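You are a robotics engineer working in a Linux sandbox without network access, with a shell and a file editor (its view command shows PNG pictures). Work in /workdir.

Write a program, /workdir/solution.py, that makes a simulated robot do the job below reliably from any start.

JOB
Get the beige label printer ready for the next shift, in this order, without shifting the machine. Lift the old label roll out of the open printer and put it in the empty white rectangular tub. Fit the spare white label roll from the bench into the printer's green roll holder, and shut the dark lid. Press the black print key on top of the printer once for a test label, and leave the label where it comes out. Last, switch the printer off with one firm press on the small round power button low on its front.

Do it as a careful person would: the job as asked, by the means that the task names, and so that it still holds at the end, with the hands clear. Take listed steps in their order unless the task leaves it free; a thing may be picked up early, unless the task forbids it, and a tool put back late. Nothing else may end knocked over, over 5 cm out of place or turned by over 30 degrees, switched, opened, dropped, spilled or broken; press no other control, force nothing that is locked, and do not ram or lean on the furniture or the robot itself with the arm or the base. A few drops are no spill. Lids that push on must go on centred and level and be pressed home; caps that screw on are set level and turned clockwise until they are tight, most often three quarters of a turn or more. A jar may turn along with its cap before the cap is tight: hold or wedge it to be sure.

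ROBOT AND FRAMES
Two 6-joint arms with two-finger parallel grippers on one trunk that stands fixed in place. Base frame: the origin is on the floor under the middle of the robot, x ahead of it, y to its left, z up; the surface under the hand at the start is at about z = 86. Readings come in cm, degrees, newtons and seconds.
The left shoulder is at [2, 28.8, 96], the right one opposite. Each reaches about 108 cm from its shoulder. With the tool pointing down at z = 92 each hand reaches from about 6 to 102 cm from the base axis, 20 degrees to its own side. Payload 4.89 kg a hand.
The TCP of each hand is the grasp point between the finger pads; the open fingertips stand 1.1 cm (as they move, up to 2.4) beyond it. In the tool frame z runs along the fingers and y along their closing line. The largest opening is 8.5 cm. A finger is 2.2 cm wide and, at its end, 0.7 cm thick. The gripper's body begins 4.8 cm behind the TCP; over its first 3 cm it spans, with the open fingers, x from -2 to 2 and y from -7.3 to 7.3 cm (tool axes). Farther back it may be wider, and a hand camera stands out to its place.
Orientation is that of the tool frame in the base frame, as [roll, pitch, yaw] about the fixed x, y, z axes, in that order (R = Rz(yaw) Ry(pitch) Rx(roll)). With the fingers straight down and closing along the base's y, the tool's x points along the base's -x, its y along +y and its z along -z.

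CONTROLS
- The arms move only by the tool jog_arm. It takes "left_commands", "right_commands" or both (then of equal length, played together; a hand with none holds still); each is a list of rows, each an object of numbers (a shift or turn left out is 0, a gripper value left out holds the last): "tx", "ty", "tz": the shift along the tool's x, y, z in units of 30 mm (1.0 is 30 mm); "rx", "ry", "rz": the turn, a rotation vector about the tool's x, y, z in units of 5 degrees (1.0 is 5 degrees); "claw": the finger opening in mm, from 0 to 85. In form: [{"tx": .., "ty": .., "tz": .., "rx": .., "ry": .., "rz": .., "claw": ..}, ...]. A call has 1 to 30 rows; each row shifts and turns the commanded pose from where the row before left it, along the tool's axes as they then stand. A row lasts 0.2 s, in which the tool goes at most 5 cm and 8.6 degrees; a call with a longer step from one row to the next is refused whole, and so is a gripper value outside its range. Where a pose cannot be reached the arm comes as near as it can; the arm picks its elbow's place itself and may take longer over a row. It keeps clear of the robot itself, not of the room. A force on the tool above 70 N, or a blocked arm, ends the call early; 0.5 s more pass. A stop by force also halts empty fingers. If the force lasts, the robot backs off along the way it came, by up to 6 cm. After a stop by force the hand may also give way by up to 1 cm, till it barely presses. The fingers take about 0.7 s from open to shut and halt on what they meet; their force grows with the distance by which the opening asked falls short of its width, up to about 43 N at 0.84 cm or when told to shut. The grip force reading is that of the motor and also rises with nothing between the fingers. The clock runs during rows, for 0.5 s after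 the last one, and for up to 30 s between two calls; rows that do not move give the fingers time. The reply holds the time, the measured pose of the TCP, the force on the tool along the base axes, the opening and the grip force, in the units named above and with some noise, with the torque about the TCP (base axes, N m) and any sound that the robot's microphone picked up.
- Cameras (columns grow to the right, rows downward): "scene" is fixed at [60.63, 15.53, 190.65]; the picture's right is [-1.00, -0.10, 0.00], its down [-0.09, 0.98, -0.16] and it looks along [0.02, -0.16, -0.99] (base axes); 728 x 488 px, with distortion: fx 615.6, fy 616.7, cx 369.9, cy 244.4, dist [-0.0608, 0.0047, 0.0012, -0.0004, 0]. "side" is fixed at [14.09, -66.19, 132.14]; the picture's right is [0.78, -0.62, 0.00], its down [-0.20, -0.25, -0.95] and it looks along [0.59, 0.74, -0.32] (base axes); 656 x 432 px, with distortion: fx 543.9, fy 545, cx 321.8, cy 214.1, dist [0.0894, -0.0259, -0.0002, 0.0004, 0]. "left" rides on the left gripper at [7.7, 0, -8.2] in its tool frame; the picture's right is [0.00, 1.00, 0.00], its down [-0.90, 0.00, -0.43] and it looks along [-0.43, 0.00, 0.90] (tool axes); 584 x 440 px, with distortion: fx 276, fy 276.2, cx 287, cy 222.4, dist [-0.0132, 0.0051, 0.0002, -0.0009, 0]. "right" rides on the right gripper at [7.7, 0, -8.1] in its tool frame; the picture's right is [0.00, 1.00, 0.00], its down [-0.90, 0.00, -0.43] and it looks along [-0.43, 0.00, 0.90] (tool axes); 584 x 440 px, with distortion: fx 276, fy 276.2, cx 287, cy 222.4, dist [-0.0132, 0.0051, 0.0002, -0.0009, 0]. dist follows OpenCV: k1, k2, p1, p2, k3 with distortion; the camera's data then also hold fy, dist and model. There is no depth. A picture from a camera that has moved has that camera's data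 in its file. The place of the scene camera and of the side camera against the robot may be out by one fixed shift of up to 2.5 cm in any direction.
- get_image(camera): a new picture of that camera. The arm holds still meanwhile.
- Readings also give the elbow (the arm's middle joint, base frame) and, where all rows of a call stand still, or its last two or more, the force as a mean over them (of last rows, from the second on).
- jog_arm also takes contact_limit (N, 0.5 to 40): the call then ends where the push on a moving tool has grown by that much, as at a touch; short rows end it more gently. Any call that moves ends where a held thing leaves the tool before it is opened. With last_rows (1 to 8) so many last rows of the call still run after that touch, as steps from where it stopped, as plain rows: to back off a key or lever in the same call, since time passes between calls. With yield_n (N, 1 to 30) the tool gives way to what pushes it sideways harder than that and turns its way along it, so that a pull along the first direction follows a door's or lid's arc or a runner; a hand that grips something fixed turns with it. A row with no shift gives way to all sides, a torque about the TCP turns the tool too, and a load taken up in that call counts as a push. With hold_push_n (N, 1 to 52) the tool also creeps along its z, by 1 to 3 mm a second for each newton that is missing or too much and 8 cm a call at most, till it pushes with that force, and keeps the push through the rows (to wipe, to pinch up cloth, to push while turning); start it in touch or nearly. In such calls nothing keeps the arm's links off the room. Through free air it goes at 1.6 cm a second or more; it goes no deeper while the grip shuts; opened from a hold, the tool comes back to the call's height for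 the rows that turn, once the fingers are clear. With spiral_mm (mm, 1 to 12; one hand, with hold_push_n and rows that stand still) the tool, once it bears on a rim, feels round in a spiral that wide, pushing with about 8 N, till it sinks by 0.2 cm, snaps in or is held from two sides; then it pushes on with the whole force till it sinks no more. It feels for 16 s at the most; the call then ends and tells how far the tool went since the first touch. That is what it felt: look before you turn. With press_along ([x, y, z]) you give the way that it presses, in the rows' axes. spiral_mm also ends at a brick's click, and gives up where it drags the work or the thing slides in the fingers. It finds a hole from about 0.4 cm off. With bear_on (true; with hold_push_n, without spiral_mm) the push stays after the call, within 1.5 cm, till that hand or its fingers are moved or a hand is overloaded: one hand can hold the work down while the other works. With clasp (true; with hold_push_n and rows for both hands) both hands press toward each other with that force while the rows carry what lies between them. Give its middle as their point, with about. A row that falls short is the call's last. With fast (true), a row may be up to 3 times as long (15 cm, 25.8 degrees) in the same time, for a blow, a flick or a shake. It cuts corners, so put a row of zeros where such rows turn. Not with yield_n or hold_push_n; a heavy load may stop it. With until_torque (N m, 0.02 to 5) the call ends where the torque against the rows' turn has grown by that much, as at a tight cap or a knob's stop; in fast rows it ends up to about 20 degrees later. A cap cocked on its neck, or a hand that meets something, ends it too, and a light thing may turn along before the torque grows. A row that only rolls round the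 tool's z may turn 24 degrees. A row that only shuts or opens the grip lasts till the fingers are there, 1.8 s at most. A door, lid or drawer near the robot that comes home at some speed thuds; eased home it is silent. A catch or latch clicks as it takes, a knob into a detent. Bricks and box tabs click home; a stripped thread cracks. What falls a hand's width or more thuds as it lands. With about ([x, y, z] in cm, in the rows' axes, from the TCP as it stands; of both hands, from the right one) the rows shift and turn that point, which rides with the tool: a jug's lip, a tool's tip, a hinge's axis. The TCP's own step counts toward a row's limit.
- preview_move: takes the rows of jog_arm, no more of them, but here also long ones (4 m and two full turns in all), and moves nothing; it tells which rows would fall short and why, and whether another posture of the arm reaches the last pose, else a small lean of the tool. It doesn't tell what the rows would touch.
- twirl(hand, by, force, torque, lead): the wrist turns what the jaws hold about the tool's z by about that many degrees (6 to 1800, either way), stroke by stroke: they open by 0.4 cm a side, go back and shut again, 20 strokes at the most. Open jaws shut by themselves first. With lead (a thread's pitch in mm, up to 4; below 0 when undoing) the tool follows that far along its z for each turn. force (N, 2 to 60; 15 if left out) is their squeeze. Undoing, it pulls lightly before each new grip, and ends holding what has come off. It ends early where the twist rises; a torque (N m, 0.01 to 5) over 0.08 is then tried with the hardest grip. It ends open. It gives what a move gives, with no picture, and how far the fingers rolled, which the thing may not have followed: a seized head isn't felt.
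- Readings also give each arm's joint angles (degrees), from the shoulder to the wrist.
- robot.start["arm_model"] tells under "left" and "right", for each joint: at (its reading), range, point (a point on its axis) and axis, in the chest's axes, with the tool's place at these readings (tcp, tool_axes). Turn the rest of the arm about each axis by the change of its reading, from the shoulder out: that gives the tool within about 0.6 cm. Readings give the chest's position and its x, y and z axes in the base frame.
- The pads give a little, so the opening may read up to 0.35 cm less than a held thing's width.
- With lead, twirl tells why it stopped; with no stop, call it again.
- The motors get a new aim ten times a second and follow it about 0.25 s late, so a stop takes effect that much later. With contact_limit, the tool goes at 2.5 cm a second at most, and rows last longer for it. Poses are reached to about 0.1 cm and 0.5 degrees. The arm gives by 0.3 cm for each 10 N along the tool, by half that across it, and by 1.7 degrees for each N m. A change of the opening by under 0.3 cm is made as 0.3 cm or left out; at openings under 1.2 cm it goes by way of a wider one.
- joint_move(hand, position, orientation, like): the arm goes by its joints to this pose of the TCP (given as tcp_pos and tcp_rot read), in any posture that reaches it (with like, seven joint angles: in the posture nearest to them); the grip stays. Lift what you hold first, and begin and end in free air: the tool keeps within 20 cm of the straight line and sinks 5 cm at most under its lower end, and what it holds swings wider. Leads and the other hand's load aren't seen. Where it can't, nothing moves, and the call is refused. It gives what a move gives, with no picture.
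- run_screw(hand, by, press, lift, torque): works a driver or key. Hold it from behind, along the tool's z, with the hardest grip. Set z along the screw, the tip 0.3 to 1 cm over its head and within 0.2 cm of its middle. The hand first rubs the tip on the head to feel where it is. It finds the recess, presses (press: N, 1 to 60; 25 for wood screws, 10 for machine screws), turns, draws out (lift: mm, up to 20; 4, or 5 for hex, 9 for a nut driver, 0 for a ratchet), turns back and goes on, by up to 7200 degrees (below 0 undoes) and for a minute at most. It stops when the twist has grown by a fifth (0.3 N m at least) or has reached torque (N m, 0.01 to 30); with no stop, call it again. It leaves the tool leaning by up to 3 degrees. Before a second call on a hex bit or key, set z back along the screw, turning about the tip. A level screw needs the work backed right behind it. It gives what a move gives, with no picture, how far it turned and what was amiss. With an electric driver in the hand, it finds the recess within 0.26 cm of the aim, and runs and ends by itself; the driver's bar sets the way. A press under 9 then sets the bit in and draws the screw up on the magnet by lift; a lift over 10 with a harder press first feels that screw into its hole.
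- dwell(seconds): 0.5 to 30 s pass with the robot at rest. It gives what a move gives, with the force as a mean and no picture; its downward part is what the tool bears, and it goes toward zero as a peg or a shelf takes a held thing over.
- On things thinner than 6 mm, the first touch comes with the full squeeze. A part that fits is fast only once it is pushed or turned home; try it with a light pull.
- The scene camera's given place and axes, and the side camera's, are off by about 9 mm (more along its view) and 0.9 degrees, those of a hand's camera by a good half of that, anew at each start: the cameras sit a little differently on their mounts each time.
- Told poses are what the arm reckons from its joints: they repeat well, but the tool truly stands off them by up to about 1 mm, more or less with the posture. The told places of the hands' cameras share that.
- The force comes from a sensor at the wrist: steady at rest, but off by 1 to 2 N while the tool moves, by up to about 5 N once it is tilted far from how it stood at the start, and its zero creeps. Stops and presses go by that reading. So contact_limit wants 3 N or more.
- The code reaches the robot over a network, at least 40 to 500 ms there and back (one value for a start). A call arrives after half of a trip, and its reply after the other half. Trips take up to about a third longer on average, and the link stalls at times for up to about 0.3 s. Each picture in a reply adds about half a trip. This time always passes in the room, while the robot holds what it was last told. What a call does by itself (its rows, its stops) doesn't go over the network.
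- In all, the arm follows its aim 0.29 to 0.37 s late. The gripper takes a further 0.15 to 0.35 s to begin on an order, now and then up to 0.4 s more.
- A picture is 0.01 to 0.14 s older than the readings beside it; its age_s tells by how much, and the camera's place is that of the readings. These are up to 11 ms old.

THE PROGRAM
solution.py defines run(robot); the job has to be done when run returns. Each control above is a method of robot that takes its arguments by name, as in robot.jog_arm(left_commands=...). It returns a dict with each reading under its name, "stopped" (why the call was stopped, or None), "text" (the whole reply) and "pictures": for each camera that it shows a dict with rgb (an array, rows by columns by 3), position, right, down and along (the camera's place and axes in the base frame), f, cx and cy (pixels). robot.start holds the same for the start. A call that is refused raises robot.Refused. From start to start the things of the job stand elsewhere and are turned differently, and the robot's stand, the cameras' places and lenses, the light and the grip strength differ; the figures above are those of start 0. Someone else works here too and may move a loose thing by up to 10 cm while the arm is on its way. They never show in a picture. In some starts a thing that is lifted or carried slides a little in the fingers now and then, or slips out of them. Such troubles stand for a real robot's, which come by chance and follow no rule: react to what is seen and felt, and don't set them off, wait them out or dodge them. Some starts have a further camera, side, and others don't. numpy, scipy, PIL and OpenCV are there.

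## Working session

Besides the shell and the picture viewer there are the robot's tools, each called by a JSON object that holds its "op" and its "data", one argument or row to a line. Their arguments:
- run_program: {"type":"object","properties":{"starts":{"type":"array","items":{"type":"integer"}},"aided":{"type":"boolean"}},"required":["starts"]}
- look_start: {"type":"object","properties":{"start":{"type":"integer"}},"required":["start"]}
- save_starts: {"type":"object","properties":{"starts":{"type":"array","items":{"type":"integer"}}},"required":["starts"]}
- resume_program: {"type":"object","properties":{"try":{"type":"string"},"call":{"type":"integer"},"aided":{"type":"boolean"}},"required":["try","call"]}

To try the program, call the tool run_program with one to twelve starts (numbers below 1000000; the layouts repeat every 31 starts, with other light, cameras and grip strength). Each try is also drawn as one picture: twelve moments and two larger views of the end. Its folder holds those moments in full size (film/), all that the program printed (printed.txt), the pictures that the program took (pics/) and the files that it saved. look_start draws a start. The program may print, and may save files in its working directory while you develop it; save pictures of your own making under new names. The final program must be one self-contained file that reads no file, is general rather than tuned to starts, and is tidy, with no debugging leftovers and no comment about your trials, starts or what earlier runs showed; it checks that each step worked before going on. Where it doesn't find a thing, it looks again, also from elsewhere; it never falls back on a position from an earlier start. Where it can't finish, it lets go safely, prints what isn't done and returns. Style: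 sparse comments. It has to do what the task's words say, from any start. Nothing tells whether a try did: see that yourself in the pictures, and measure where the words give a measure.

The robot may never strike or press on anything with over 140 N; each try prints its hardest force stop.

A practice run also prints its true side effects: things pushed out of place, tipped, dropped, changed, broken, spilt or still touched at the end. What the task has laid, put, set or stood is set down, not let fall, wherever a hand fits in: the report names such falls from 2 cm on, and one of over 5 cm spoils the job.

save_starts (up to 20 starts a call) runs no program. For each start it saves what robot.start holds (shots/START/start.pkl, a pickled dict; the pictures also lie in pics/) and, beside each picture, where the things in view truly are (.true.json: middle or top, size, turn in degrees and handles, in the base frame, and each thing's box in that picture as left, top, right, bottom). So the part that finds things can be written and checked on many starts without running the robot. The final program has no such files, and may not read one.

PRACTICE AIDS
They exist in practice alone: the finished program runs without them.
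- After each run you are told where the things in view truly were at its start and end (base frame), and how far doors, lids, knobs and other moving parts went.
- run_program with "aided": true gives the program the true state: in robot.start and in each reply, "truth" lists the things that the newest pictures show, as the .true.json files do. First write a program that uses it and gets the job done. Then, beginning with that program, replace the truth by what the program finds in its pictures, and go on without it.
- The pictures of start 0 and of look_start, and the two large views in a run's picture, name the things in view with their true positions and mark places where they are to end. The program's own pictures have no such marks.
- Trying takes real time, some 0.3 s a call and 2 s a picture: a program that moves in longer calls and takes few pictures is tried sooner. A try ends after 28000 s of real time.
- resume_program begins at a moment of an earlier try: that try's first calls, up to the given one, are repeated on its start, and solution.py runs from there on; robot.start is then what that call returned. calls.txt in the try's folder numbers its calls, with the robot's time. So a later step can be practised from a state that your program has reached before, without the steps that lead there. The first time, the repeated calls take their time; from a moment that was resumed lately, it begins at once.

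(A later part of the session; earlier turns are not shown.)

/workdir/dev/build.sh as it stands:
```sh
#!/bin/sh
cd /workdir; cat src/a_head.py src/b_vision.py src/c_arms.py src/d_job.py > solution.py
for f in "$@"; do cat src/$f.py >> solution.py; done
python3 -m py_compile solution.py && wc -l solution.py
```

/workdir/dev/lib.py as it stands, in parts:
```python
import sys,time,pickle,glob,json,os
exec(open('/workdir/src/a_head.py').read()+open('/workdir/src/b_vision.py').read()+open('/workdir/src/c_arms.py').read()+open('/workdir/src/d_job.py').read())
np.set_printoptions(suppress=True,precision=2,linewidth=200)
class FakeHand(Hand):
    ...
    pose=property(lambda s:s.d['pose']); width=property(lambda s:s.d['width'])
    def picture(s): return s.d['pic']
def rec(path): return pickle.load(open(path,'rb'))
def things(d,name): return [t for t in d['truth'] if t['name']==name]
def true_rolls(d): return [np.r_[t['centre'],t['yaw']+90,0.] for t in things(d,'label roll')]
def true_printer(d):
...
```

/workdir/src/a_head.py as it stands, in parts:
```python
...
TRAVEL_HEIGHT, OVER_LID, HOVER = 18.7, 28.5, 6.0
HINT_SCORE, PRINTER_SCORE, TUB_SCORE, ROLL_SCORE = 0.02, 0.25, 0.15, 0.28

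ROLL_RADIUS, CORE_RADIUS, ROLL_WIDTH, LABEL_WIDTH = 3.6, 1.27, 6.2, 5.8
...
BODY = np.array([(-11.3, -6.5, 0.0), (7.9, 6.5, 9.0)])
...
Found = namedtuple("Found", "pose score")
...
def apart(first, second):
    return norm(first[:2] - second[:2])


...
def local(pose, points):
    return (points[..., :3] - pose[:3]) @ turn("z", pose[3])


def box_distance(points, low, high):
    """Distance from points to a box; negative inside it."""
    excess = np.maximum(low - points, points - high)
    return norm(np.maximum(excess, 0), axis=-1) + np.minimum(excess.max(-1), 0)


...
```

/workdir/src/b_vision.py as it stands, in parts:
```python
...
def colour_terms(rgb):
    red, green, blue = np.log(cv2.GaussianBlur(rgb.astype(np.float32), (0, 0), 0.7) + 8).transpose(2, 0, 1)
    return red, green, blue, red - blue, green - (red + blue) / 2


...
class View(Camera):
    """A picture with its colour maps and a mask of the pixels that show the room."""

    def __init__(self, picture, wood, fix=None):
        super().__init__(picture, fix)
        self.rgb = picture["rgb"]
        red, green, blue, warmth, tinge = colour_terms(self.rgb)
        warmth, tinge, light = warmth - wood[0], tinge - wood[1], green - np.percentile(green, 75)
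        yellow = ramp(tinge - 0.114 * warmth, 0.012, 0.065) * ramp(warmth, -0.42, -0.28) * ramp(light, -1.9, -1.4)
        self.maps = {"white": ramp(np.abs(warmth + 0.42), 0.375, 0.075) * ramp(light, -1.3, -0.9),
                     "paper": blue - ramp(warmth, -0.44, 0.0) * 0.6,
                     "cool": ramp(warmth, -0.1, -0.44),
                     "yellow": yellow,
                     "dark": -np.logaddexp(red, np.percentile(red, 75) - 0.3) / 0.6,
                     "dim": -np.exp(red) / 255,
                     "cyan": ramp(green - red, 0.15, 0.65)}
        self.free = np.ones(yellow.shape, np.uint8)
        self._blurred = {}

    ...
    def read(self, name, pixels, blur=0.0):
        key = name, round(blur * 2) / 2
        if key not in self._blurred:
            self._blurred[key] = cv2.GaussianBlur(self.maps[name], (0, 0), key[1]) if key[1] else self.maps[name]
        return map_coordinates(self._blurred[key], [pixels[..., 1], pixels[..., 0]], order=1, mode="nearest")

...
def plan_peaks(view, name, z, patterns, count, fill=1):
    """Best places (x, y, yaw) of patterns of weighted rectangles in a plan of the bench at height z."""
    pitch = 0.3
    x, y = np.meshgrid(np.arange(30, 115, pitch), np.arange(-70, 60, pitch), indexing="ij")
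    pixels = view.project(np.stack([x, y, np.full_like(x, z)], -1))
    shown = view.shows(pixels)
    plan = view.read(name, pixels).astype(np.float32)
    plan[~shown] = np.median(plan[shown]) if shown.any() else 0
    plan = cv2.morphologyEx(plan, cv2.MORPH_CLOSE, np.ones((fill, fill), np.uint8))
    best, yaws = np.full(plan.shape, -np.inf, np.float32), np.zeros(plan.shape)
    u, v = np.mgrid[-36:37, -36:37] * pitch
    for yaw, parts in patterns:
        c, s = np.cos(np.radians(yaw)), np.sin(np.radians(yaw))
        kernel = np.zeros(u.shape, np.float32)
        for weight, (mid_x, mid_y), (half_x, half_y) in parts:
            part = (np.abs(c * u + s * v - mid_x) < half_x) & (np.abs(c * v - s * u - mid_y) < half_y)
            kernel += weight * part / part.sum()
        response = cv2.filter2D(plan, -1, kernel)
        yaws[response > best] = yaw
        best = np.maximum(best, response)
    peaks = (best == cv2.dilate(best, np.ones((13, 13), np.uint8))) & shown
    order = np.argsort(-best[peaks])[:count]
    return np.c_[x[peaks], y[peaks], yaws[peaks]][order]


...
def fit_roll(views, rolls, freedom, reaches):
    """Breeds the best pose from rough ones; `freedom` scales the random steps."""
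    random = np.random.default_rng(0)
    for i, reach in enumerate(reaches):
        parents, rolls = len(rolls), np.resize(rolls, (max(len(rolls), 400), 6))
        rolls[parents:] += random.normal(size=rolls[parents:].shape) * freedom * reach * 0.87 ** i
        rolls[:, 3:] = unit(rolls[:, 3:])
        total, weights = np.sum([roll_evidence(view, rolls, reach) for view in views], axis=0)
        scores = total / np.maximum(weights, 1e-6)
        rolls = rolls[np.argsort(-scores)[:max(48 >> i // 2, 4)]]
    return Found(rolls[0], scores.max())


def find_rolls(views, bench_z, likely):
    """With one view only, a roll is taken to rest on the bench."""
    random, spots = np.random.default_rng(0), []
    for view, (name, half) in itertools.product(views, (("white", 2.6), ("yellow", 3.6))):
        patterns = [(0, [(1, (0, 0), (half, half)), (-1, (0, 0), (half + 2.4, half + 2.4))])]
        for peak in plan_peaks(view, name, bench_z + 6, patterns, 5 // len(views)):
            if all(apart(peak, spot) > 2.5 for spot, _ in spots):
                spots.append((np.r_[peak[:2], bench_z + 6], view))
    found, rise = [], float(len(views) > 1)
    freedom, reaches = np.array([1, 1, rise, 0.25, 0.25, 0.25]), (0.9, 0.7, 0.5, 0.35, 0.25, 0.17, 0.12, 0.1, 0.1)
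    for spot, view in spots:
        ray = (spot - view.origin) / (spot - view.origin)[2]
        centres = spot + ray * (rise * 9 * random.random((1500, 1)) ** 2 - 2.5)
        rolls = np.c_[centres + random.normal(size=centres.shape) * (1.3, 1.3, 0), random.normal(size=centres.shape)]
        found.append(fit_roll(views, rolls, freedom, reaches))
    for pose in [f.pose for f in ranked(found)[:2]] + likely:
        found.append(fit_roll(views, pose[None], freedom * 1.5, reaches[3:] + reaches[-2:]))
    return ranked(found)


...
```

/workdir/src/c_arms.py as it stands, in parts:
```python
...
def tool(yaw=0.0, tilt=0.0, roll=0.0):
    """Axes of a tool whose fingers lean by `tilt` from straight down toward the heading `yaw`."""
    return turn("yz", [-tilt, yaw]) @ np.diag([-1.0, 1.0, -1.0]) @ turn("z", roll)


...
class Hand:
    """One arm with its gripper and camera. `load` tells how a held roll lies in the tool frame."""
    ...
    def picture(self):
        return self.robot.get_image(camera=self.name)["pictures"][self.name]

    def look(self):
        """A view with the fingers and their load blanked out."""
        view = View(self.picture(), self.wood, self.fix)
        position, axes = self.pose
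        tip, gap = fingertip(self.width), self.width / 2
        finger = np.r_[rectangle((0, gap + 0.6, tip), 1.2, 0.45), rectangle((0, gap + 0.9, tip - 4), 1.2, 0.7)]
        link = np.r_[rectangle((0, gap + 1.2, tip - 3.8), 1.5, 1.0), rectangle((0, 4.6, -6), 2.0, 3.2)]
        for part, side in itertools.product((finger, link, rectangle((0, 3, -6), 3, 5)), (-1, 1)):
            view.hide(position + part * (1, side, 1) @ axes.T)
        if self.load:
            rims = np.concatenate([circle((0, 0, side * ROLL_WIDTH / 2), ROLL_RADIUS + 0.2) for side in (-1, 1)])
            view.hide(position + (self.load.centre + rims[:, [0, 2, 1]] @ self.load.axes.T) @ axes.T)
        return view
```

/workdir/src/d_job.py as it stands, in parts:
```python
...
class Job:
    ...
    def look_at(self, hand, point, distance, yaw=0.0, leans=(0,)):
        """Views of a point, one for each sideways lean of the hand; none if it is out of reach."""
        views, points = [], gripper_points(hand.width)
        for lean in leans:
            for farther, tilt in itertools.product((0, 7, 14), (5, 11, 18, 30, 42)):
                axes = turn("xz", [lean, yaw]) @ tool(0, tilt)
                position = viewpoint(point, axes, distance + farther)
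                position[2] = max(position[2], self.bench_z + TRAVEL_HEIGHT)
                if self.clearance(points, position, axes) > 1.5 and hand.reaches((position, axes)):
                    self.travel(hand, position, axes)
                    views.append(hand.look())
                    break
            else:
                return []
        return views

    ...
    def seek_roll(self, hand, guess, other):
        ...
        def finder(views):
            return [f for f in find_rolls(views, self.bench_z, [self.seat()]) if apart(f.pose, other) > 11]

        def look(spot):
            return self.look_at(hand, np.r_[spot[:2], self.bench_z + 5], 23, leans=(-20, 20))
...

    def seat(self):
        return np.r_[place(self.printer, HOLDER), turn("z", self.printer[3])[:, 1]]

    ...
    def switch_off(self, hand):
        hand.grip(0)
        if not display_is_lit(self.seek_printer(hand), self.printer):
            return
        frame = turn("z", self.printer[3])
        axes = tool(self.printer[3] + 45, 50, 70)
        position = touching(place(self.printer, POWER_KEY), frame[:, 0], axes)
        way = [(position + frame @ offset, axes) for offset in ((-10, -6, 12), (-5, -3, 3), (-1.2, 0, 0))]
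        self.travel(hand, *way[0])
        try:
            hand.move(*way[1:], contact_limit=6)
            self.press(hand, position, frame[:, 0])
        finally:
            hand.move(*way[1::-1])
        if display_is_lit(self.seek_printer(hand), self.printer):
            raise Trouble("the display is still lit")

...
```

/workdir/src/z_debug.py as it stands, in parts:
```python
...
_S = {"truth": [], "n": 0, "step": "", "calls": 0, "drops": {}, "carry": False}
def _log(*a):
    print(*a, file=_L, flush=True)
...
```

```bash
cd /workdir && cat dev/t15.py dev/pairs.py; python3 - <<'E'
s=open('src/b_vision.py').read()
s=s.replace('''    """A picture with its colour maps and a mask of the pixels that show the room."""

    def __init__(self, picture, wood, fix=None):
        super().__init__(picture, fix)
        self.rgb = picture["rgb"]
''','''    """A picture with its colour maps and a mask of the pixels that show the room.

    A close view has an `aim`, and things are only searched for round that point.
    """

    def __init__(self, picture, wood, fix=None, aim=None):
        super().__init__(picture, fix)
        self.aim = aim
''')
s=s.replace("colour_terms(self.rgb)",'colour_terms(picture["rgb"])')
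s=s.replace('''    order = np.argsort(-best[peaks])[:count]
''','''    if view.aim is not None:
        peaks &= np.hypot(x - view.aim[0], y - view.aim[1]) < SEARCH_RADIUS
    order = np.argsort(-best[peaks])[:count]
''')
s=s.replace('''    random, spots = np.random.default_rng(0), []
''','''    random = np.random.default_rng(0)
    spots = [] if views[0].aim is None else [(np.r_[views[0].aim[:2], bench_z + 6], views[0])]
''')
open('src/b_vision.py','w').write(s)
s=open('src/a_head.py').read()
s=s.replace("HINT_SCORE, PRINTER_SCORE, TUB_SCORE, ROLL_SCORE = 0.02, 0.25, 0.15, 0.28","HINT_SCORE, PRINTER_SCORE, TUB_SCORE, ROLL_SCORE = 0.02, 0.22, 0.3, 0.31\nSEARCH_RADIUS = 20.0")
open('src/a_head.py','w').write(s)
s=open('src/c_arms.py').read()
s=s.replace('''    def look(self):''','''    def look(self, aim=None):''').replace("view = View(self.picture(), self.wood, self.fix)","view = View(self.picture(), self.wood, self.fix, aim)")
open('src/c_arms.py','w').write(s)
s=open('src/d_job.py').read()
s=s.replace("views.append(hand.look())","views.append(hand.look(point))")
s=s.replace('''            return [f for f in find_rolls(views, self.bench_z, [self.seat()]) if apart(f.pose, other) > 11]
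''','''            return [f for f in find_rolls(views, self.bench_z, [self.seat()])
                    if apart(f.pose, other) > 11 and (len(views) == 1 or self.could_rest(f.pose))]
''')
s=s.replace('''    def seat(self):''','''    def could_rest(self, roll):
        """Whether a roll would be borne by the bench, the printer or the tub."""
        lying, upright = abs(roll[5]) < 0.25, abs(roll[5]) > 0.95
        on_bench = (lying or upright) and roll[2] < self.bench_z + ROLL_RADIUS + 1.2
        by_printer = box_distance(local(self.printer, roll), *BODY) < 5.5
        return on_bench or by_printer or (self.tub is not None and apart(roll, self.tub) < 12)

    def seat(self):''')
s=s.replace("axes = tool(self.printer[3] + 45, 50, 70)","axes = tool(self.printer[3] + 20, 45, 130)")
s=s.replace("((-10, -6, 12), (-5, -3, 3), (-1.2, 0, 0))","((-9, -2, 12), (-5, -1, 1), (-1.2, 0, 0))")
open('src/d_job.py','w').write(s)
E
grep -h "find_tub" runs/017*/log.txt | awk '$0~/ s0/' | grep -o "s[01]\.[0-9]* |.*" | sed 's/\[.*\]//' | sort | uniq -c | sort -k2 | awk '{printf "%s/%s ",$2,$4}'
```

```text
exec(open('dev/pairs.py').read())
from multiprocessing import Pool
cv2.setNumThreads(1)
def one(g):
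    D=[rec(f) for f in g]; t=truth_of(D[1]); V=[FakeHand(d).look() for d in D]
    t0=time.time(); F=find_rolls(V,D[0]['bench'],[np.r_[place(D[0]['printer'],HOLDER),0,1,0]]); dt=time.time()-t0
    R=true_rolls(D[0])+true_rolls(D[1])
    if t is None or apart(t,D[0]['what'][2])>6: return f"{g[0][9:-4]} no roll; best {F[0].pose} {F[0].score:.2f}",None,F[0].score
    near=[f for f in F if apart(f.pose,t)<5]; false=[f for f in F if all(apart(f.pose,r)>=5 for r in R)]
    if not near: return f"{g[0][9:-4]} MISSED",None,0
    f=near[0]; a=f.pose[3:]*np.sign(f.pose[4])
    fs=false[0].score if false else 0
    return f"{g[0][9:-4]:16s} z{t[2]-86:4.1f} err {f.pose[:3]-t[:3]} yaw {np.degrees(np.arctan2(-a[0],a[1])):6.1f} lean {np.degrees(np.arcsin(a[2])):6.1f} s {f.score:.2f} false {fs:.2f} n{len(F)} {dt:.1f}s",np.r_[f.pose[:3]-t[:3],f.score],fs
G=[g for p in sys.argv[2:] for g in pairs(p)]
with Pool(2) as P: O=P.map(one,G)
for s,e,fs in O:
    if sys.argv[1]=='v' or e is None or norm(e[:3])>.35 or e[3]<.25 or fs>.2: print(s)
E=np.array([e for s,e,fs in O if e is not None]); print(len(E),'mean',E.mean(0),'sd',E.std(0),'min s',E[:,3].min(),'max false',max(fs for s,e,fs in O))
exec(open('dev/lib.py').read())
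def pairs(pattern):
    out=[]
    for r in sorted(glob.glob(pattern)):
        G={}
        for f in sorted(glob.glob(r+'/v*.pkl'),key=lambda f:int(f.split('/v')[-1][:-4])):
            d=rec(f); w=d.get('what')
            if w and w[0]=='pair' and int(f.split('/v')[-1][:-4])<w[1]+2: G.setdefault(w[1],[]).append(f)
        out+=[g for g in G.values() if len(g)==2]
    return out
def truth_of(d):
    R=true_rolls(d)
    return min(R,key=lambda r:apart(r,d['what'][2])) if R else None
s0.03/s0.00 s0.24/s0.07 s0.29/s0.00 s0.33/s0.01 s0.37/s0.00 s0.37/s0.02 s0.43/s0.00 s0.49/s0.00 s0.49/s0.07 s0.53/s0.00 s0.56/s0.00 s0.58/s0.00 s0.59/s0.00 s0.64/s0.01 s0.69/s0.00 s0.70/s0.00 s0.70/s0.01 s0.70/s0.03 s0.71/s0.14 s0.72/s0.00 s0.75/s0.00 s0.81/s0.00 s0.87/s0.00 s0.89/s0.00 s0.90/s0.00 s0.91/s0.00 s0.93/s0.00 s0.94/s0.00 s0.94/s0.02 s0.94/s0.23 s0.95/s0.00 s0.96/s0.00 s0.97/s0.00 s0.98/s0.00 s0.98/s0.02 s0.99/s0.00 
```

```bash
cd /workdir && python3 - <<'E'
s=open('dev/lib.py').read()
s=s.replace("    def picture(s): return s.d['pic']\n","    def picture(s): return s.d['pic']\n    def look(s,aim=None):\n        v=Hand.look(s,aim); v.rgb=s.d['pic']['rgb']; return v\n")
open('dev/lib.py','w').write(s)
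s=open('dev/t15.py').read()
s=s.replace("V=[FakeHand(d).look() for d in D]","V=[FakeHand(d).look(d['what'][2]) for d in D]")
s=s.replace("    R=true_rolls(D[0])+","    j=Job.__new__(Job); j.printer,j.tub,j.bench_z=D[0]['printer'],D[0]['tub'],D[0]['bench']; F=[f for f in F if j.could_rest(f.pose)] or [Found(np.zeros(6),0)]\n    R=true_rolls(D[0])+")
s=s.replace("e[3]<.25 or fs>.2","e[3]<.41 or fs>.25")
open('dev/t15.py','w').write(s)
E
time python3 dev/t15.py q 'runs/015_*' 'runs/017_*'
```

```text
start17/v16      z 4.4 err [0.07 0.08 0.15] yaw   -0.1 lean    2.0 s 0.41 false 0.16 n8 2.5s
start17/v22 no roll; best [78.7  -3.75 89.78 -0.04 -1.    0.02] 0.26
start18/v20      z 3.1 err [-0.09 -0.02  0.06] yaw   82.5 lean   89.4 s 0.41 false 0.16 n9 2.7s
start18/v22 no roll; best [83.18 -0.79 89.1   0.01  0.02  1.  ] 0.28
start19/v16      z 4.4 err [-0.05  0.01  0.06] yaw   -0.1 lean    0.4 s 0.38 false 0.16 n8 2.6s
start21/v16      z 4.4 err [0.01 0.01 0.02] yaw    0.7 lean    1.1 s 0.40 false 0.16 n9 2.8s
start21/v20      z 6.5 err [ 0.02 -0.07  0.03] yaw   -1.7 lean  -49.5 s 0.39 false 0.17 n12 3.5s
start22/v22 no roll; best [77.47 -4.15 89.55  0.    1.    0.  ] 0.45
start24/v16      z 4.4 err [0.04 0.01 0.1 ] yaw    0.8 lean    0.8 s 0.39 false 0.16 n10 3.2s
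start24/v20      z 4.4 err [0.08 0.01 0.07] yaw   -0.1 lean    0.8 s 0.40 false 0.17 n10 3.0s
start25/v22 no roll; best [82.26 -5.54 89.58 -0.02  1.   -0.01] 0.45
start26/v16      z 4.4 err [-0.11 -0.04 -0.01] yaw    0.5 lean    0.6 s 0.40 false 0.16 n9 2.9s
start27/v22 no roll; best [83.61 -2.18 89.18 -0.01  0.01  1.  ] 0.34
start11/v22      z 3.6 err [-0.03  0.02  0.2 ] yaw   -0.3 lean    0.9 s 0.58 false 0.28 n7 1.9s
start32/v19      z 3.9 err [-0.06  0.02  0.1 ] yaw   -4.2 lean    0.1 s 0.38 false 0.02 n8 2.3s
start34/v21 no roll; best [79.74  5.05 90.45  0.    1.    0.  ] 0.00
start34/v23 no roll; best [79.74  5.05 90.45  0.    1.    0.  ] 0.00
start35/v26      z 4.3 err [ 0.   -0.09  0.01] yaw    0.2 lean   -0.4 s 0.55 false 0.26 n10 3.1s
start36/v16      z 4.4 err [ 0.04 -0.05  0.12] yaw    0.3 lean    0.1 s 0.40 false 0.17 n9 2.6s
106 mean [ 0.03 -0.02  0.07  0.5 ] sd [0.06 0.07 0.06 0.06] min s 0.383858519876209 max false 0.4470822524859789
real	2m30.007s
user	4m37.456s
sys	0m3.816s
```

```bash
cd /workdir && cat > src/z_drop.py <<'E'
_SEED = 1
def _plan():
    r = _S["rng"]
    _S["drops"] = {"remove_old_roll": [r.choice([r.uniform(1, 18), r.uniform(8, 18), r.uniform(18, 60)])], "fit_spare_roll": [r.choice([r.uniform(0, 24), r.uniform(22, 34), r.uniform(22, 34)])]}
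    _log("plan", _S["drops"])
E
dev/build.sh z_debug z_drop
```

```text
1178 solution.py
```

{"op": "run_program", "data": {
  "starts": [30,36,39,40,41,42,43,44,45,46,47,48],
  "aided": true
}}

```text
start 30: the program ran to its end; ended at 508 s after 321 calls; force stops 0; side effects: none; picture: runs/018_start30/film.png
truly, at the start (base frame, cm): label roll middle [84.7, 10.0, 90.4], turned -90.0 degrees; sorting tub top [68.7, -10.6, 86.2], turned -27.0 degrees; label roll middle [67.3, 26.0, 89.5], turned -90.0 degrees; printer lid middle [91.7, 10.0, 102.6], turned to 78.0 degrees (shut 0.0, open 105.0); print key middle [75.5, 6.0, 94.7], slid to -0.0 (shut 0.0, open 0.2); printer power key middle [73.5, 6.0, 88.5], slid to -0.0 (shut 0.0, open 0.2); label printer middle [82.2, 10.0, 90.7], turned -90.0 degrees; jar lid middle [82.0, 27.0, 93.1], turned -90.0 degrees
truly, at the end (base frame, cm): label roll middle [68.5, -9.0, 89.9], turned 159.0 degrees; sorting tub top [68.4, -9.1, 86.2], turned -21.0 degrees; label roll middle [84.7, 9.9, 90.3], turned -90.0 degrees; printer lid middle [85.1, 10.0, 95.6], turned to -0.0 degrees (shut 0.0, open 105.0); print key middle [75.5, 6.0, 94.7], slid to -0.0 (shut 0.0, open 0.2); printer power key middle [73.5, 6.0, 88.5], slid to -0.0 (shut 0.0, open 0.2); label printer middle [82.2, 10.0, 90.7], turned -90.0 degrees; sponge middle [45.0, -52.0, 87.6]
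truly, parts that move: printer lid turns from 0 (shut) to 105 (open) degrees: 78 at the start, -0 to 78 on the way, -0 at the end; print key slides from 0 (shut) to 2 (open) mm: -0 at the start, -0 to -0 on the way, -0 at the end; printer power key slides from 0 (shut) to 2 (open) mm: -0 at the start, -0 to -0 on the way, -0 at the end; power strip switch turns from -12 (shut) to 12 (open) degrees: 12 at the start, 12 to 12 on the way, 12 at the end; spray bottle trigger turns from 0 (shut) to 20 (open) degrees: -0 at the start, -0 to -0 on the way, -0 at the end; top left drawer slides from 0 (shut) to 420 (open) mm: 0 at the start, 0 to 0 on the way, 0 at the end
Trouble: the roll slipped out of the fingers.
Trouble: the roll slipped out of the fingers.
Trouble: the fingers had no room round the roll.
Trouble: the fingers had no room round the roll.
Trouble: the fingers had no room round the roll.
Trouble: the fingers had no room round the roll.
Trouble: the fingers had no room round the roll.
The printer is ready and switched off.

start 36: the program ran to its end; ended at 334 s after 200 calls; force stops 0; side effects: none; picture: runs/018_start36/film.png
truly, at the start (base frame, cm): label roll middle [79.7, 10.0, 90.4], turned -90.0 degrees; sorting tub top [64.5, -10.4, 86.2], turned 102.0 degrees; label roll middle [62.3, 26.0, 89.5], turned -90.0 degrees; printer lid middle [86.7, 10.0, 102.6], turned to 78.0 degrees (shut 0.0, open 105.0); print key middle [70.5, 6.0, 94.7], slid to -0.0 (shut 0.0, open 0.2); printer power key middle [68.5, 6.0, 88.5], slid to -0.0 (shut 0.0, open 0.2); label printer middle [77.2, 10.0, 90.7], turned -90.0 degrees; sorting tub middle [64.5, -10.4, 88.0], turned 102.0 degrees
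truly, at the end (base frame, cm): label roll middle [64.5, -10.4, 90.0], turned 101.0 degrees; sorting tub top [64.5, -10.4, 86.2], turned 102.0 degrees; label roll middle [79.7, 10.1, 90.3], turned -90.0 degrees; printer lid middle [80.1, 10.0, 95.6], turned to -0.0 degrees (shut 0.0, open 105.0); print key middle [70.5, 6.0, 94.7], slid to -0.0 (shut 0.0, open 0.2); printer power key middle [68.5, 6.0, 88.5], slid to -0.0 (shut 0.0, open 0.2); label printer middle [77.2, 10.0, 90.7], turned -90.0 degrees; sponge middle [40.0, -52.0, 87.6]; bagged spoon middle [68.4, -60.0, 86.7], turned -70.0 degrees; bag of air fittings middle [71.9, -50.0, 87.5], turned -75.0 degrees
truly, parts that move: printer lid turns from 0 (shut) to 105 (open) degrees: 78 at the start, -0 to 78 on the way, -0 at the end; print key slides from 0 (shut) to 2 (open) mm: -0 at the start, -0 to -0 on the way, -0 at the end; printer power key slides from 0 (shut) to 2 (open) mm: -0 at the start, -0 to -0 on the way, -0 at the end; power strip switch turns from -12 (shut) to 12 (open) degrees: 12 at the start, 12 to 12 on the way, 12 at the end; top left drawer slides from 0 (shut) to 420 (open) mm: 0 at the start, 0 to 0 on the way, 0 at the end; spray bottle trigger turns from 0 (shut) to 20 (open) degrees: -0 at the start, -0 to -0 on the way, -0 at the end; second left drawer slides from 0 (shut) to 420 (open) mm: 0 at the start, 0 to 0 on the way, 0 at the end
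Trouble: the roll slipped out of the fingers.
Trouble: the roll slipped out of the fingers.
The printer is ready and switched off.

start 39: the program ran to its end; ended at 364 s after 265 calls; force stops 0; side effects: none; picture: runs/018_start39/film.png
truly, at the start (base frame, cm): label roll middle [79.7, 10.0, 90.4], turned -90.0 degrees; sorting tub top [57.6, -30.3, 86.2], turned -48.0 degrees; label roll middle [62.3, 26.0, 89.5], turned -90.0 degrees; printer lid middle [86.7, 10.0, 102.6], turned to 78.0 degrees (shut 0.0, open 105.0); print key middle [70.5, 6.0, 94.7], slid to -0.0 (shut 0.0, open 0.2); printer power key middle [68.5, 6.0, 88.5], slid to -0.0 (shut 0.0, open 0.2); label printer middle [77.2, 10.0, 90.7], turned -90.0 degrees; jar lid middle [77.0, 27.0, 93.1], turned -90.0 degrees; small parts jar middle [77.0, 27.0, 89.7], turned -90.0 degrees
truly, at the end (base frame, cm): label roll middle [79.4, 10.2, 92.5], turned -90.0 degrees; sorting tub top [57.6, -30.3, 86.2], turned -48.0 degrees; label roll middle [62.3, 26.0, 89.5], turned -90.0 degrees; printer lid middle [86.7, 10.0, 102.6], turned to 77.9 degrees (shut 0.0, open 105.0); print key middle [70.5, 6.0, 94.7], slid to -0.0 (shut 0.0, open 0.2); printer power key middle [68.5, 6.0, 88.5], slid to -0.0 (shut 0.0, open 0.2); label printer middle [77.2, 10.0, 90.7], turned -90.0 degrees; sponge middle [40.0, -52.0, 87.6]; sorting tub middle [57.6, -30.3, 88.0], turned -48.0 degrees; bagged spoon middle [68.5, -59.9, 86.7], turned -70.0 degrees; bag of air fittings middle [72.0, -50.0, 87.5], turned -75.0 degrees
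truly, parts that move: printer lid turns from 0 (shut) to 105 (open) degrees: 78 at the start, 77.9 to 78 on the way, 77.9 at the end; print key slides from 0 (shut) to 2 (open) mm: -0 at the start, -0 to -0 on the way, -0 at the end; printer power key slides from 0 (shut) to 2 (open) mm: -0 at the start, -0 to -0 on the way, -0 at the end; power strip switch turns from -12 (shut) to 12 (open) degrees: 12 at the start, 12 to 12 on the way, 12 at the end; top left drawer slides from 0 (shut) to 420 (open) mm: 0 at the start, 0 to 0 on the way, 0 at the end; spray bottle trigger turns from 0 (shut) to 20 (open) degrees: -0 at the start, -0 to -0 on the way, -0 at the end
Trouble: the roll slipped out of the fingers.
Trouble: the fingers had no room round the roll.
Trouble: the fingers had no room round the roll.
Trouble: the fingers had no room round the roll.
Trouble: the fingers had no room round the roll.
Trouble: the fingers had no room round the roll.
Trouble: the fingers had no room round the roll.
Trouble: the fingers had no room round the roll.
Trouble: the fingers had no room round the roll.
Trouble: the right hand cannot reach.
Not done: put the old roll in the tub; fit the spare roll; shut the lid; print a test label; switch the printer off

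start 40: the program ran to its end; ended at 300 s after 200 calls; force stops 0; side effects: none; picture: runs/018_start40/film.png
truly, at the start (base frame, cm): label roll middle [79.7, 15.0, 90.4], turned -90.0 degrees; sorting tub top [64.3, -12.9, 86.2], turned 54.0 degrees; label roll middle [62.3, 31.0, 89.5], turned -90.0 degrees; printer lid middle [86.7, 15.0, 102.6], turned to 78.0 degrees (shut 0.0, open 105.0); print key middle [70.5, 11.0, 94.7], slid to -0.0 (shut 0.0, open 0.2); label printer middle [77.2, 15.0, 90.7], turned -90.0 degrees
truly, at the end (base frame, cm): label roll middle [64.5, -12.5, 89.9], turned -36.0 degrees; sorting tub top [64.3, -12.9, 86.2], turned 54.0 degrees; label roll middle [79.8, 14.8, 90.3], turned -90.0 degrees; printer lid middle [80.1, 15.0, 95.6], turned to -0.0 degrees (shut 0.0, open 105.0); print key middle [70.5, 11.0, 94.7], slid to -0.0 (shut 0.0, open 0.2); label printer middle [77.2, 15.0, 90.7], turned -90.0 degrees; sponge middle [40.0, -47.0, 87.6]; bagged spoon middle [68.4, -55.0, 86.7], turned -70.0 degrees; bag of air fittings middle [71.9, -45.0, 87.5], turned -75.0 degrees; jar lid middle [77.0, 32.0, 93.1], turned -90.0 degrees
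truly, parts that move: printer lid turns from 0 (shut) to 105 (open) degrees: 78 at the start, -0 to 78 on the way, -0 at the end; print key slides from 0 (shut) to 2 (open) mm: -0 at the start, -0 to -0 on the way, -0 at the end; spray bottle trigger turns from 0 (shut) to 20 (open) degrees: -0 at the start, -0 to -0 on the way, -0 at the end; printer power key slides from 0 (shut) to 2 (open) mm: -0 at the start, -0 to -0 on the way, -0 at the end; power strip switch turns from -12 (shut) to 12 (open) degrees: 12 at the start, 12 to 12 on the way, 12 at the end; second left drawer slides from 0 (shut) to 420 (open) mm: 0 at the start, 0 to 0 on the way, 0 at the end
Trouble: the roll slipped out of the fingers.
Trouble: the roll slipped out of the fingers.
The printer is ready and switched off.

start 41: the program ran to its end; ended at 441 s after 289 calls; force stops 0; side effects: none; picture: runs/018_start41/film.png
truly, at the start (base frame, cm): label roll middle [84.7, 10.0, 90.4], turned -90.0 degrees; sorting tub top [69.4, -15.0, 86.2], turned -42.0 degrees; label roll middle [67.3, 26.0, 89.5], turned -90.0 degrees; printer lid middle [91.7, 10.0, 102.6], turned to 78.0 degrees (shut 0.0, open 105.0); print key middle [75.5, 6.0, 94.7], slid to -0.0 (shut 0.0, open 0.2); printer power key middle [73.5, 6.0, 88.5], slid to -0.0 (shut 0.0, open 0.2); label printer middle [82.2, 10.0, 90.7], turned -90.0 degrees
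truly, at the end (base frame, cm): label roll middle [69.4, -15.2, 89.9], turned 138.0 degrees; sorting tub top [69.4, -15.0, 86.2], turned -42.0 degrees; label roll middle [84.8, 9.9, 90.3], turned -91.0 degrees; printer lid middle [85.1, 10.0, 95.6], turned to -0.0 degrees (shut 0.0, open 105.0); print key middle [75.5, 6.0, 94.7], slid to -0.0 (shut 0.0, open 0.2); printer power key middle [73.5, 6.0, 88.5], slid to -0.0 (shut 0.0, open 0.2); label printer middle [82.2, 10.0, 90.7], turned -90.0 degrees; sponge middle [45.0, -52.0, 87.6]
truly, parts that move: printer lid turns from 0 (shut) to 105 (open) degrees: 78 at the start, -0 to 78 on the way, -0 at the end; print key slides from 0 (shut) to 2 (open) mm: -0 at the start, -0 to -0 on the way, -0 at the end; printer power key slides from 0 (shut) to 2 (open) mm: -0 at the start, -0 to -0 on the way, -0 at the end; spray bottle trigger turns from 0 (shut) to 20 (open) degrees: -0 at the start, -0 to -0 on the way, -0 at the end; power strip switch turns from -12 (shut) to 12 (open) degrees: 12 at the start, 12 to 12 on the way, 12 at the end; top left drawer slides from 0 (shut) to 420 (open) mm: 0 at the start, 0 to 0 on the way, 0 at the end; second left drawer slides from 0 (shut) to 420 (open) mm: 0 at the start, 0 to 0 on the way, 0 at the end
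Trouble: the roll slipped out of the fingers.
Trouble: the fingers had no room round the roll.
Trouble: the fingers had no room round the roll.
Trouble: the fingers had no room round the roll.
Trouble: the roll slipped out of the fingers.
The printer is ready and switched off.

start 42: the program ran to its end; ended at 407 s after 273 calls; force stops 0; side effects: none; picture: runs/018_start42/film.png
truly, at the start (base frame, cm): label roll middle [79.7, 15.0, 90.4], turned -90.0 degrees; sorting tub top [66.5, -8.9, 86.2], turned 100.0 degrees; label roll middle [62.3, 31.0, 89.5], turned -90.0 degrees; printer lid middle [86.7, 15.0, 102.6], turned to 78.0 degrees (shut 0.0, open 105.0); print key middle [70.5, 11.0, 94.7], slid to -0.0 (shut 0.0, open 0.2); printer power key middle [68.5, 11.0, 88.5], slid to -0.0 (shut 0.0, open 0.2); label printer middle [77.2, 15.0, 90.7], turned -90.0 degrees
truly, at the end (base frame, cm): label roll middle [66.0, -9.0, 89.9], turned 99.0 degrees; sorting tub top [66.5, -8.9, 86.2], turned 100.0 degrees; label roll middle [79.2, 14.8, 92.5], turned -90.0 degrees; printer lid middle [86.7, 15.0, 102.6], turned to 77.9 degrees (shut 0.0, open 105.0); print key middle [70.5, 11.0, 94.7], slid to -0.0 (shut 0.0, open 0.2); printer power key middle [68.5, 11.0, 88.5], slid to -0.0 (shut 0.0, open 0.2); label printer middle [77.2, 15.0, 90.7], turned -90.0 degrees; sponge middle [40.0, -47.0, 87.6]; bagged spoon middle [68.5, -54.9, 86.7], turned -70.0 degrees; bag of air fittings middle [72.0, -45.0, 87.5], turned -75.0 degrees; jar lid middle [77.0, 32.0, 93.1], turned -90.0 degrees
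truly, parts that move: printer lid turns from 0 (shut) to 105 (open) degrees: 78 at the start, 77.9 to 78 on the way, 77.9 at the end; print key slides from 0 (shut) to 2 (open) mm: -0 at the start, -0 to -0 on the way, -0 at the end; printer power key slides from 0 (shut) to 2 (open) mm: -0 at the start, -0 to -0 on the way, -0 at the end; power strip switch turns from -12 (shut) to 12 (open) degrees: 12 at the start, 12 to 12 on the way, 12 at the end; spray bottle trigger turns from 0 (shut) to 20 (open) degrees: -0 at the start, -0 to -0 on the way, -0 at the end
Trouble: the roll slipped out of the fingers.
Trouble: the roll slipped out of the fingers.
Trouble: the fingers had no room round the roll.
Trouble: the fingers had no room round the roll.
Trouble: the fingers had no room round the roll.
Trouble: the fingers had no room round the roll.
Trouble: the fingers had no room round the roll.
Trouble: the fingers had no room round the roll.
Trouble: the fingers had no room round the roll.
Trouble: the fingers had no room round the roll.
Trouble: the fingers had no room round the roll.
Not done: fit the spare roll; shut the lid; print a test label; switch the printer off

start 43: the program ran to its end; ended at 396 s after 249 calls; force stops 0; side effects: none; picture: runs/018_start43/film.png
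truly, at the start (base frame, cm): label roll middle [84.7, 15.0, 90.4], turned -90.0 degrees; sorting tub top [60.8, -20.0, 86.2], turned -116.0 degrees; label roll middle [67.3, 31.0, 89.5], turned -90.0 degrees; printer lid middle [91.7, 15.0, 102.6], turned to 78.0 degrees (shut 0.0, open 105.0); print key middle [75.5, 11.0, 94.7], slid to -0.0 (shut 0.0, open 0.2); printer power key middle [73.5, 11.0, 88.5], slid to -0.0 (shut 0.0, open 0.2); label printer middle [82.2, 15.0, 90.7], turned -90.0 degrees
truly, at the end (base frame, cm): label roll middle [61.1, -19.9, 89.9], turned -116.0 degrees; sorting tub top [60.8, -20.0, 86.2], turned -116.0 degrees; label roll middle [85.0, 15.0, 90.4], turned -91.0 degrees; printer lid middle [85.1, 15.0, 95.6], turned to -0.0 degrees (shut 0.0, open 105.0); print key middle [75.5, 11.0, 94.7], slid to -0.0 (shut 0.0, open 0.2); printer power key middle [73.5, 11.0, 88.5], slid to -0.0 (shut 0.0, open 0.2); label printer middle [82.2, 15.0, 90.7], turned -90.0 degrees; sponge middle [45.0, -47.0, 87.6]; sorting tub middle [60.8, -20.0, 88.0], turned -116.0 degrees
truly, parts that move: printer lid turns from 0 (shut) to 105 (open) degrees: 78 at the start, -0 to 78 on the way, -0 at the end; print key slides from 0 (shut) to 2 (open) mm: -0 at the start, -0 to -0 on the way, -0 at the end; printer power key slides from 0 (shut) to 2 (open) mm: -0 at the start, -0 to -0 on the way, -0 at the end; power strip switch turns from -12 (shut) to 12 (open) degrees: 12 at the start, 12 to 12 on the way, 12 at the end; spray bottle trigger turns from 0 (shut) to 20 (open) degrees: -0 at the start, -0 to -0 on the way, -0 at the end; second left drawer slides from 0 (shut) to 420 (open) mm: 0 at the start, 0 to 0 on the way, 0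 at the end
Trouble: the roll slipped out of the fingers.
Trouble: the roll slipped out of the fingers.
Trouble: the roll slipped out of the fingers.
The printer is ready and switched off.

start 44: the program ran to its end; ended at 412 s after 268 calls; force stops 0; side effects: none; picture: runs/018_start44/film.png
truly, at the start (base frame, cm): label roll middle [84.7, 15.0, 90.4], turned -90.0 degrees; sorting tub top [77.8, -19.1, 86.2], turned -53.0 degrees; label roll middle [67.3, 31.0, 89.5], turned -90.0 degrees; printer lid middle [91.7, 15.0, 102.6], turned to 78.0 degrees (shut 0.0, open 105.0); print key middle [75.5, 11.0, 94.7], slid to -0.0 (shut 0.0, open 0.2); printer power key middle [73.5, 11.0, 88.5], slid to -0.0 (shut 0.0, open 0.2); label printer middle [82.2, 15.0, 90.7], turned -90.0 degrees
truly, at the end (base frame, cm): label roll middle [77.9, -19.2, 89.9], turned -54.0 degrees; label roll middle [84.7, 14.8, 90.4], turned -90.0 degrees; printer lid middle [85.1, 15.0, 95.6], turned to -0.0 degrees (shut 0.0, open 105.0); print key middle [75.5, 11.0, 94.7], slid to -0.0 (shut 0.0, open 0.2); printer power key middle [73.5, 11.0, 88.5], slid to -0.0 (shut 0.0, open 0.2); label printer middle [82.2, 15.0, 90.7], turned -90.0 degrees; sponge middle [45.0, -47.0, 87.6]
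truly, parts that move: printer lid turns from 0 (shut) to 105 (open) degrees: 78 at the start, -0 to 78 on the way, -0 at the end; print key slides from 0 (shut) to 2 (open) mm: -0 at the start, -0 to -0 on the way, -0 at the end; printer power key slides from 0 (shut) to 2 (open) mm: -0 at the start, -0 to -0 on the way, -0 at the end; spray bottle trigger turns from 0 (shut) to 20 (open) degrees: -0 at the start, -0 to -0 on the way, -0 at the end; power strip switch turns from -12 (shut) to 12 (open) degrees: 12 at the start, 12 to 12 on the way, 12 at the end
Trouble: the roll slipped out of the fingers.
Trouble: the roll slipped out of the fingers.
Trouble: the fingers had no room round the roll.
Trouble: the fingers had no room round the roll.
The printer is ready and switched off.

start 45: the program ran to its end; ended at 439 s after 292 calls; force stops 0; side effects: none; picture: runs/018_start45/film.png
truly, at the start (base frame, cm): label roll middle [84.7, 15.0, 90.4], turned -90.0 degrees; sorting tub top [66.6, -27.5, 86.2], turned -79.0 degrees; label roll middle [67.3, 31.0, 89.5], turned -90.0 degrees; printer lid middle [91.7, 15.0, 102.6], turned to 78.0 degrees (shut 0.0, open 105.0); print key middle [75.5, 11.0, 94.7], slid to -0.0 (shut 0.0, open 0.2); label printer middle [82.2, 15.0, 90.7], turned -90.0 degrees
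truly, at the end (base frame, cm): label roll middle [67.9, -27.2, 90.0], turned -79.0 degrees; sorting tub top [66.6, -27.5, 86.2], turned -79.0 degrees; label roll middle [84.7, 14.9, 90.3], turned -90.0 degrees; printer lid middle [85.1, 15.0, 95.6], turned to -0.0 degrees (shut 0.0, open 105.0); print key middle [75.5, 11.0, 94.7], slid to -0.0 (shut 0.0, open 0.2); printer power key middle [73.5, 11.0, 88.5], slid to -0.0 (shut 0.0, open 0.2); label printer middle [82.2, 15.0, 90.7], turned -90.0 degrees; sponge middle [45.0, -47.0, 87.6]; sorting tub middle [66.6, -27.5, 88.0], turned -79.0 degrees
truly, parts that move: printer lid turns from 0 (shut) to 105 (open) degrees: 78 at the start, -0 to 78 on the way, -0 at the end; print key slides from 0 (shut) to 2 (open) mm: -0 at the start, -0 to -0 on the way, -0 at the end; printer power key slides from 0 (shut) to 2 (open) mm: -0 at the start, -0 to -0 on the way, -0 at the end; spray bottle trigger turns from 0 (shut) to 20 (open) degrees: -0 at the start, -0 to -0 on the way, -0 at the end; power strip switch turns from -12 (shut) to 12 (open) degrees: 12 at the start, 12 to 12 on the way, 12 at the end
Trouble: the roll slipped out of the fingers.
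Trouble: the roll slipped out of the fingers.
Trouble: the roll slipped out of the fingers.
Trouble: the fingers had no room round the roll.
Trouble: the roll slipped out of the fingers.
The printer is ready and switched off.

start 46: the program ran to its end; ended at 518 s after 298 calls; force stops 0; side effects: none; picture: runs/018_start46/film.png
truly, at the start (base frame, cm): label roll middle [84.7, 15.0, 90.4], turned -90.0 degrees; sorting tub top [70.5, -13.2, 86.2], turned 142.0 degrees; label roll middle [67.3, 31.0, 89.5], turned -90.0 degrees; printer lid middle [91.7, 15.0, 102.6], turned to 78.0 degrees (shut 0.0, open 105.0); print key middle [75.5, 11.0, 94.7], slid to -0.0 (shut 0.0, open 0.2); printer power key middle [73.5, 11.0, 88.5], slid to -0.0 (shut 0.0, open 0.2); label printer middle [82.2, 15.0, 90.7], turned -90.0 degrees
truly, at the end (base frame, cm): label roll middle [70.2, -13.4, 89.9], turned 142.0 degrees; sorting tub top [70.5, -13.2, 86.2], turned 142.0 degrees; label roll middle [77.3, 26.9, 89.1], turned 49.0 degrees; label roll bay top [85.0, 15.0, 86.8], turned -90.0 degrees; printer lid middle [91.7, 15.0, 102.6], turned to 78.0 degrees (shut 0.0, open 105.0); print key middle [75.5, 11.0, 94.7], slid to -0.0 (shut 0.0, open 0.2); printer power key middle [73.5, 11.0, 88.5], slid to -0.0 (shut 0.0, open 0.2); label printer middle [82.2, 15.0, 90.7], turned -90.0 degrees; sponge middle [45.0, -47.0, 87.6]
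truly, parts that move: printer lid turns from 0 (shut) to 105 (open) degrees: 78 at the start, 78 to 78 on the way, 78 at the end; print key slides from 0 (shut) to 2 (open) mm: -0 at the start, -0 to -0 on the way, -0 at the end; printer power key slides from 0 (shut) to 2 (open) mm: -0 at the start, -0 to -0 on the way, -0 at the end; spray bottle trigger turns from 0 (shut) to 20 (open) degrees: -0 at the start, -0 to -0 on the way, -0 at the end; power strip switch turns from -12 (shut) to 12 (open) degrees: 12 at the start, 12 to 12 on the way, 12 at the end
Trouble: the roll slipped out of the fingers.
Trouble: the roll slipped out of the fingers.
Trouble: the fingers did not close on the roll.
Trouble: the fingers did not close on the roll.
Trouble: the fingers did not close on the roll.
Trouble: the fingers did not close on the roll.
Trouble: the fingers did not close on the roll.
Trouble: the fingers did not close on the roll.
Trouble: the fingers did not close on the roll.
Trouble: the fingers did not close on the roll.
Trouble: the fingers did not close on the roll.
Not done: fit the spare roll; shut the lid; print a test label; switch the printer off

start 47: the program ran to its end; ended at 469 s after 255 calls; force stops 0; side effects: none; picture: runs/018_start47/film.png
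truly, at the start (base frame, cm): label roll middle [84.7, 10.0, 90.4], turned -90.0 degrees; sorting tub top [74.0, -19.6, 86.2], turned -162.0 degrees; label roll middle [67.3, 26.0, 89.5], turned -90.0 degrees; printer lid middle [91.7, 10.0, 102.6], turned to 78.0 degrees (shut 0.0, open 105.0); print key middle [75.5, 6.0, 94.7], slid to -0.0 (shut 0.0, open 0.2); printer power key middle [73.5, 6.0, 88.5], slid to -0.0 (shut 0.0, open 0.2); label printer middle [82.2, 10.0, 90.7], turned -90.0 degrees; sorting tub middle [74.0, -19.6, 88.0], turned -162.0 degrees
truly, at the end (base frame, cm): label roll middle [72.8, -19.7, 90.0], turned -66.0 degrees; sorting tub top [72.3, -19.8, 86.2], turned -156.0 degrees; label roll middle [84.7, 9.9, 90.4], turned -90.0 degrees; printer lid middle [85.1, 10.0, 95.6], turned to -0.0 degrees (shut 0.0, open 105.0); print key middle [75.5, 6.0, 94.7], slid to -0.0 (shut 0.0, open 0.2); printer power key middle [73.5, 6.0, 88.5], slid to -0.0 (shut 0.0, open 0.2); label printer middle [82.2, 10.0, 90.7], turned -90.0 degrees; sponge middle [45.0, -52.0, 87.6]
truly, parts that move: printer lid turns from 0 (shut) to 105 (open) degrees: 78 at the start, -0 to 78 on the way, -0 at the end; print key slides from 0 (shut) to 2 (open) mm: -0 at the start, -0 to -0 on the way, -0 at the end; printer power key slides from 0 (shut) to 2 (open) mm: -0 at the start, -0 to -0 on the way, -0 at the end; spray bottle trigger turns from 0 (shut) to 20 (open) degrees: -0 at the start, -0 to -0 on the way, -0 at the end; power strip switch turns from -12 (shut) to 12 (open) degrees: 12 at the start, 12 to 12 on the way, 12 at the end; top left drawer slides from 0 (shut) to 420 (open) mm: 0 at the start, 0 to 0 on the way, 0 at the end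; second left drawer slides from 0 (shut) to 420 (open) mm: 0 at the start, 0 to 0 on the way, 0 at the end
Trouble: the roll slipped out of the fingers.
Trouble: the roll slipped out of the fingers.
Trouble: the fingers had no room round the roll.
The printer is ready and switched off.

start 48: the program ran to its end; ended at 376 s after 215 calls; force stops 0; side effects: none; picture: runs/018_start48/film.png
truly, at the start (base frame, cm): label roll middle [84.7, 10.0, 90.4], turned -90.0 degrees; sorting tub top [62.5, -25.2, 86.2], turned -11.0 degrees; label roll middle [67.3, 26.0, 89.5], turned -90.0 degrees; printer lid middle [91.7, 10.0, 102.6], turned to 78.0 degrees (shut 0.0, open 105.0); print key middle [75.5, 6.0, 94.7], slid to -0.0 (shut 0.0, open 0.2); printer power key middle [73.5, 6.0, 88.5], slid to -0.0 (shut 0.0, open 0.2); label printer middle [82.2, 10.0, 90.7], turned -90.0 degrees; jar lid middle [82.0, 27.0, 93.1], turned -90.0 degrees
truly, at the end (base frame, cm): label roll middle [62.5, -25.2, 89.9], turned -101.0 degrees; label roll middle [84.7, 9.8, 90.4], turned -90.0 degrees; printer lid middle [85.1, 10.0, 95.6], turned to -0.0 degrees (shut 0.0, open 105.0); print key middle [75.5, 6.0, 94.7], slid to -0.0 (shut 0.0, open 0.2); printer power key middle [73.5, 6.0, 88.5], slid to -0.0 (shut 0.0, open 0.2); label printer middle [82.2, 10.0, 90.7], turned -90.0 degrees; sponge middle [45.0, -52.0, 87.6]; sorting tub middle [62.5, -25.2, 88.0], turned -11.0 degrees
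truly, parts that move: printer lid turns from 0 (shut) to 105 (open) degrees: 78 at the start, -0 to 78 on the way, -0 at the end; print key slides from 0 (shut) to 2 (open) mm: -0 at the start, -0 to -0 on the way, -0 at the end; printer power key slides from 0 (shut) to 2 (open) mm: -0 at the start, -0 to -0 on the way, -0 at the end; power strip switch turns from -12 (shut) to 12 (open) degrees: 12 at the start, 12 to 12 on the way, 12 at the end; top left drawer slides from 0 (shut) to 420 (open) mm: 0 at the start, 0 to 0 on the way, 0 at the end; spray bottle trigger turns from 0 (shut) to 20 (open) degrees: -0 at the start, -0 to -0 on the way, -0 at the end; second left drawer slides from 0 (shut) to 420 (open) mm: 0 at the start, 0 to 0 on the way, 0 at the end
Trouble: the roll slipped out of the fingers.
Trouble: the roll slipped out of the fingers.
The printer is ready and switched off.
```

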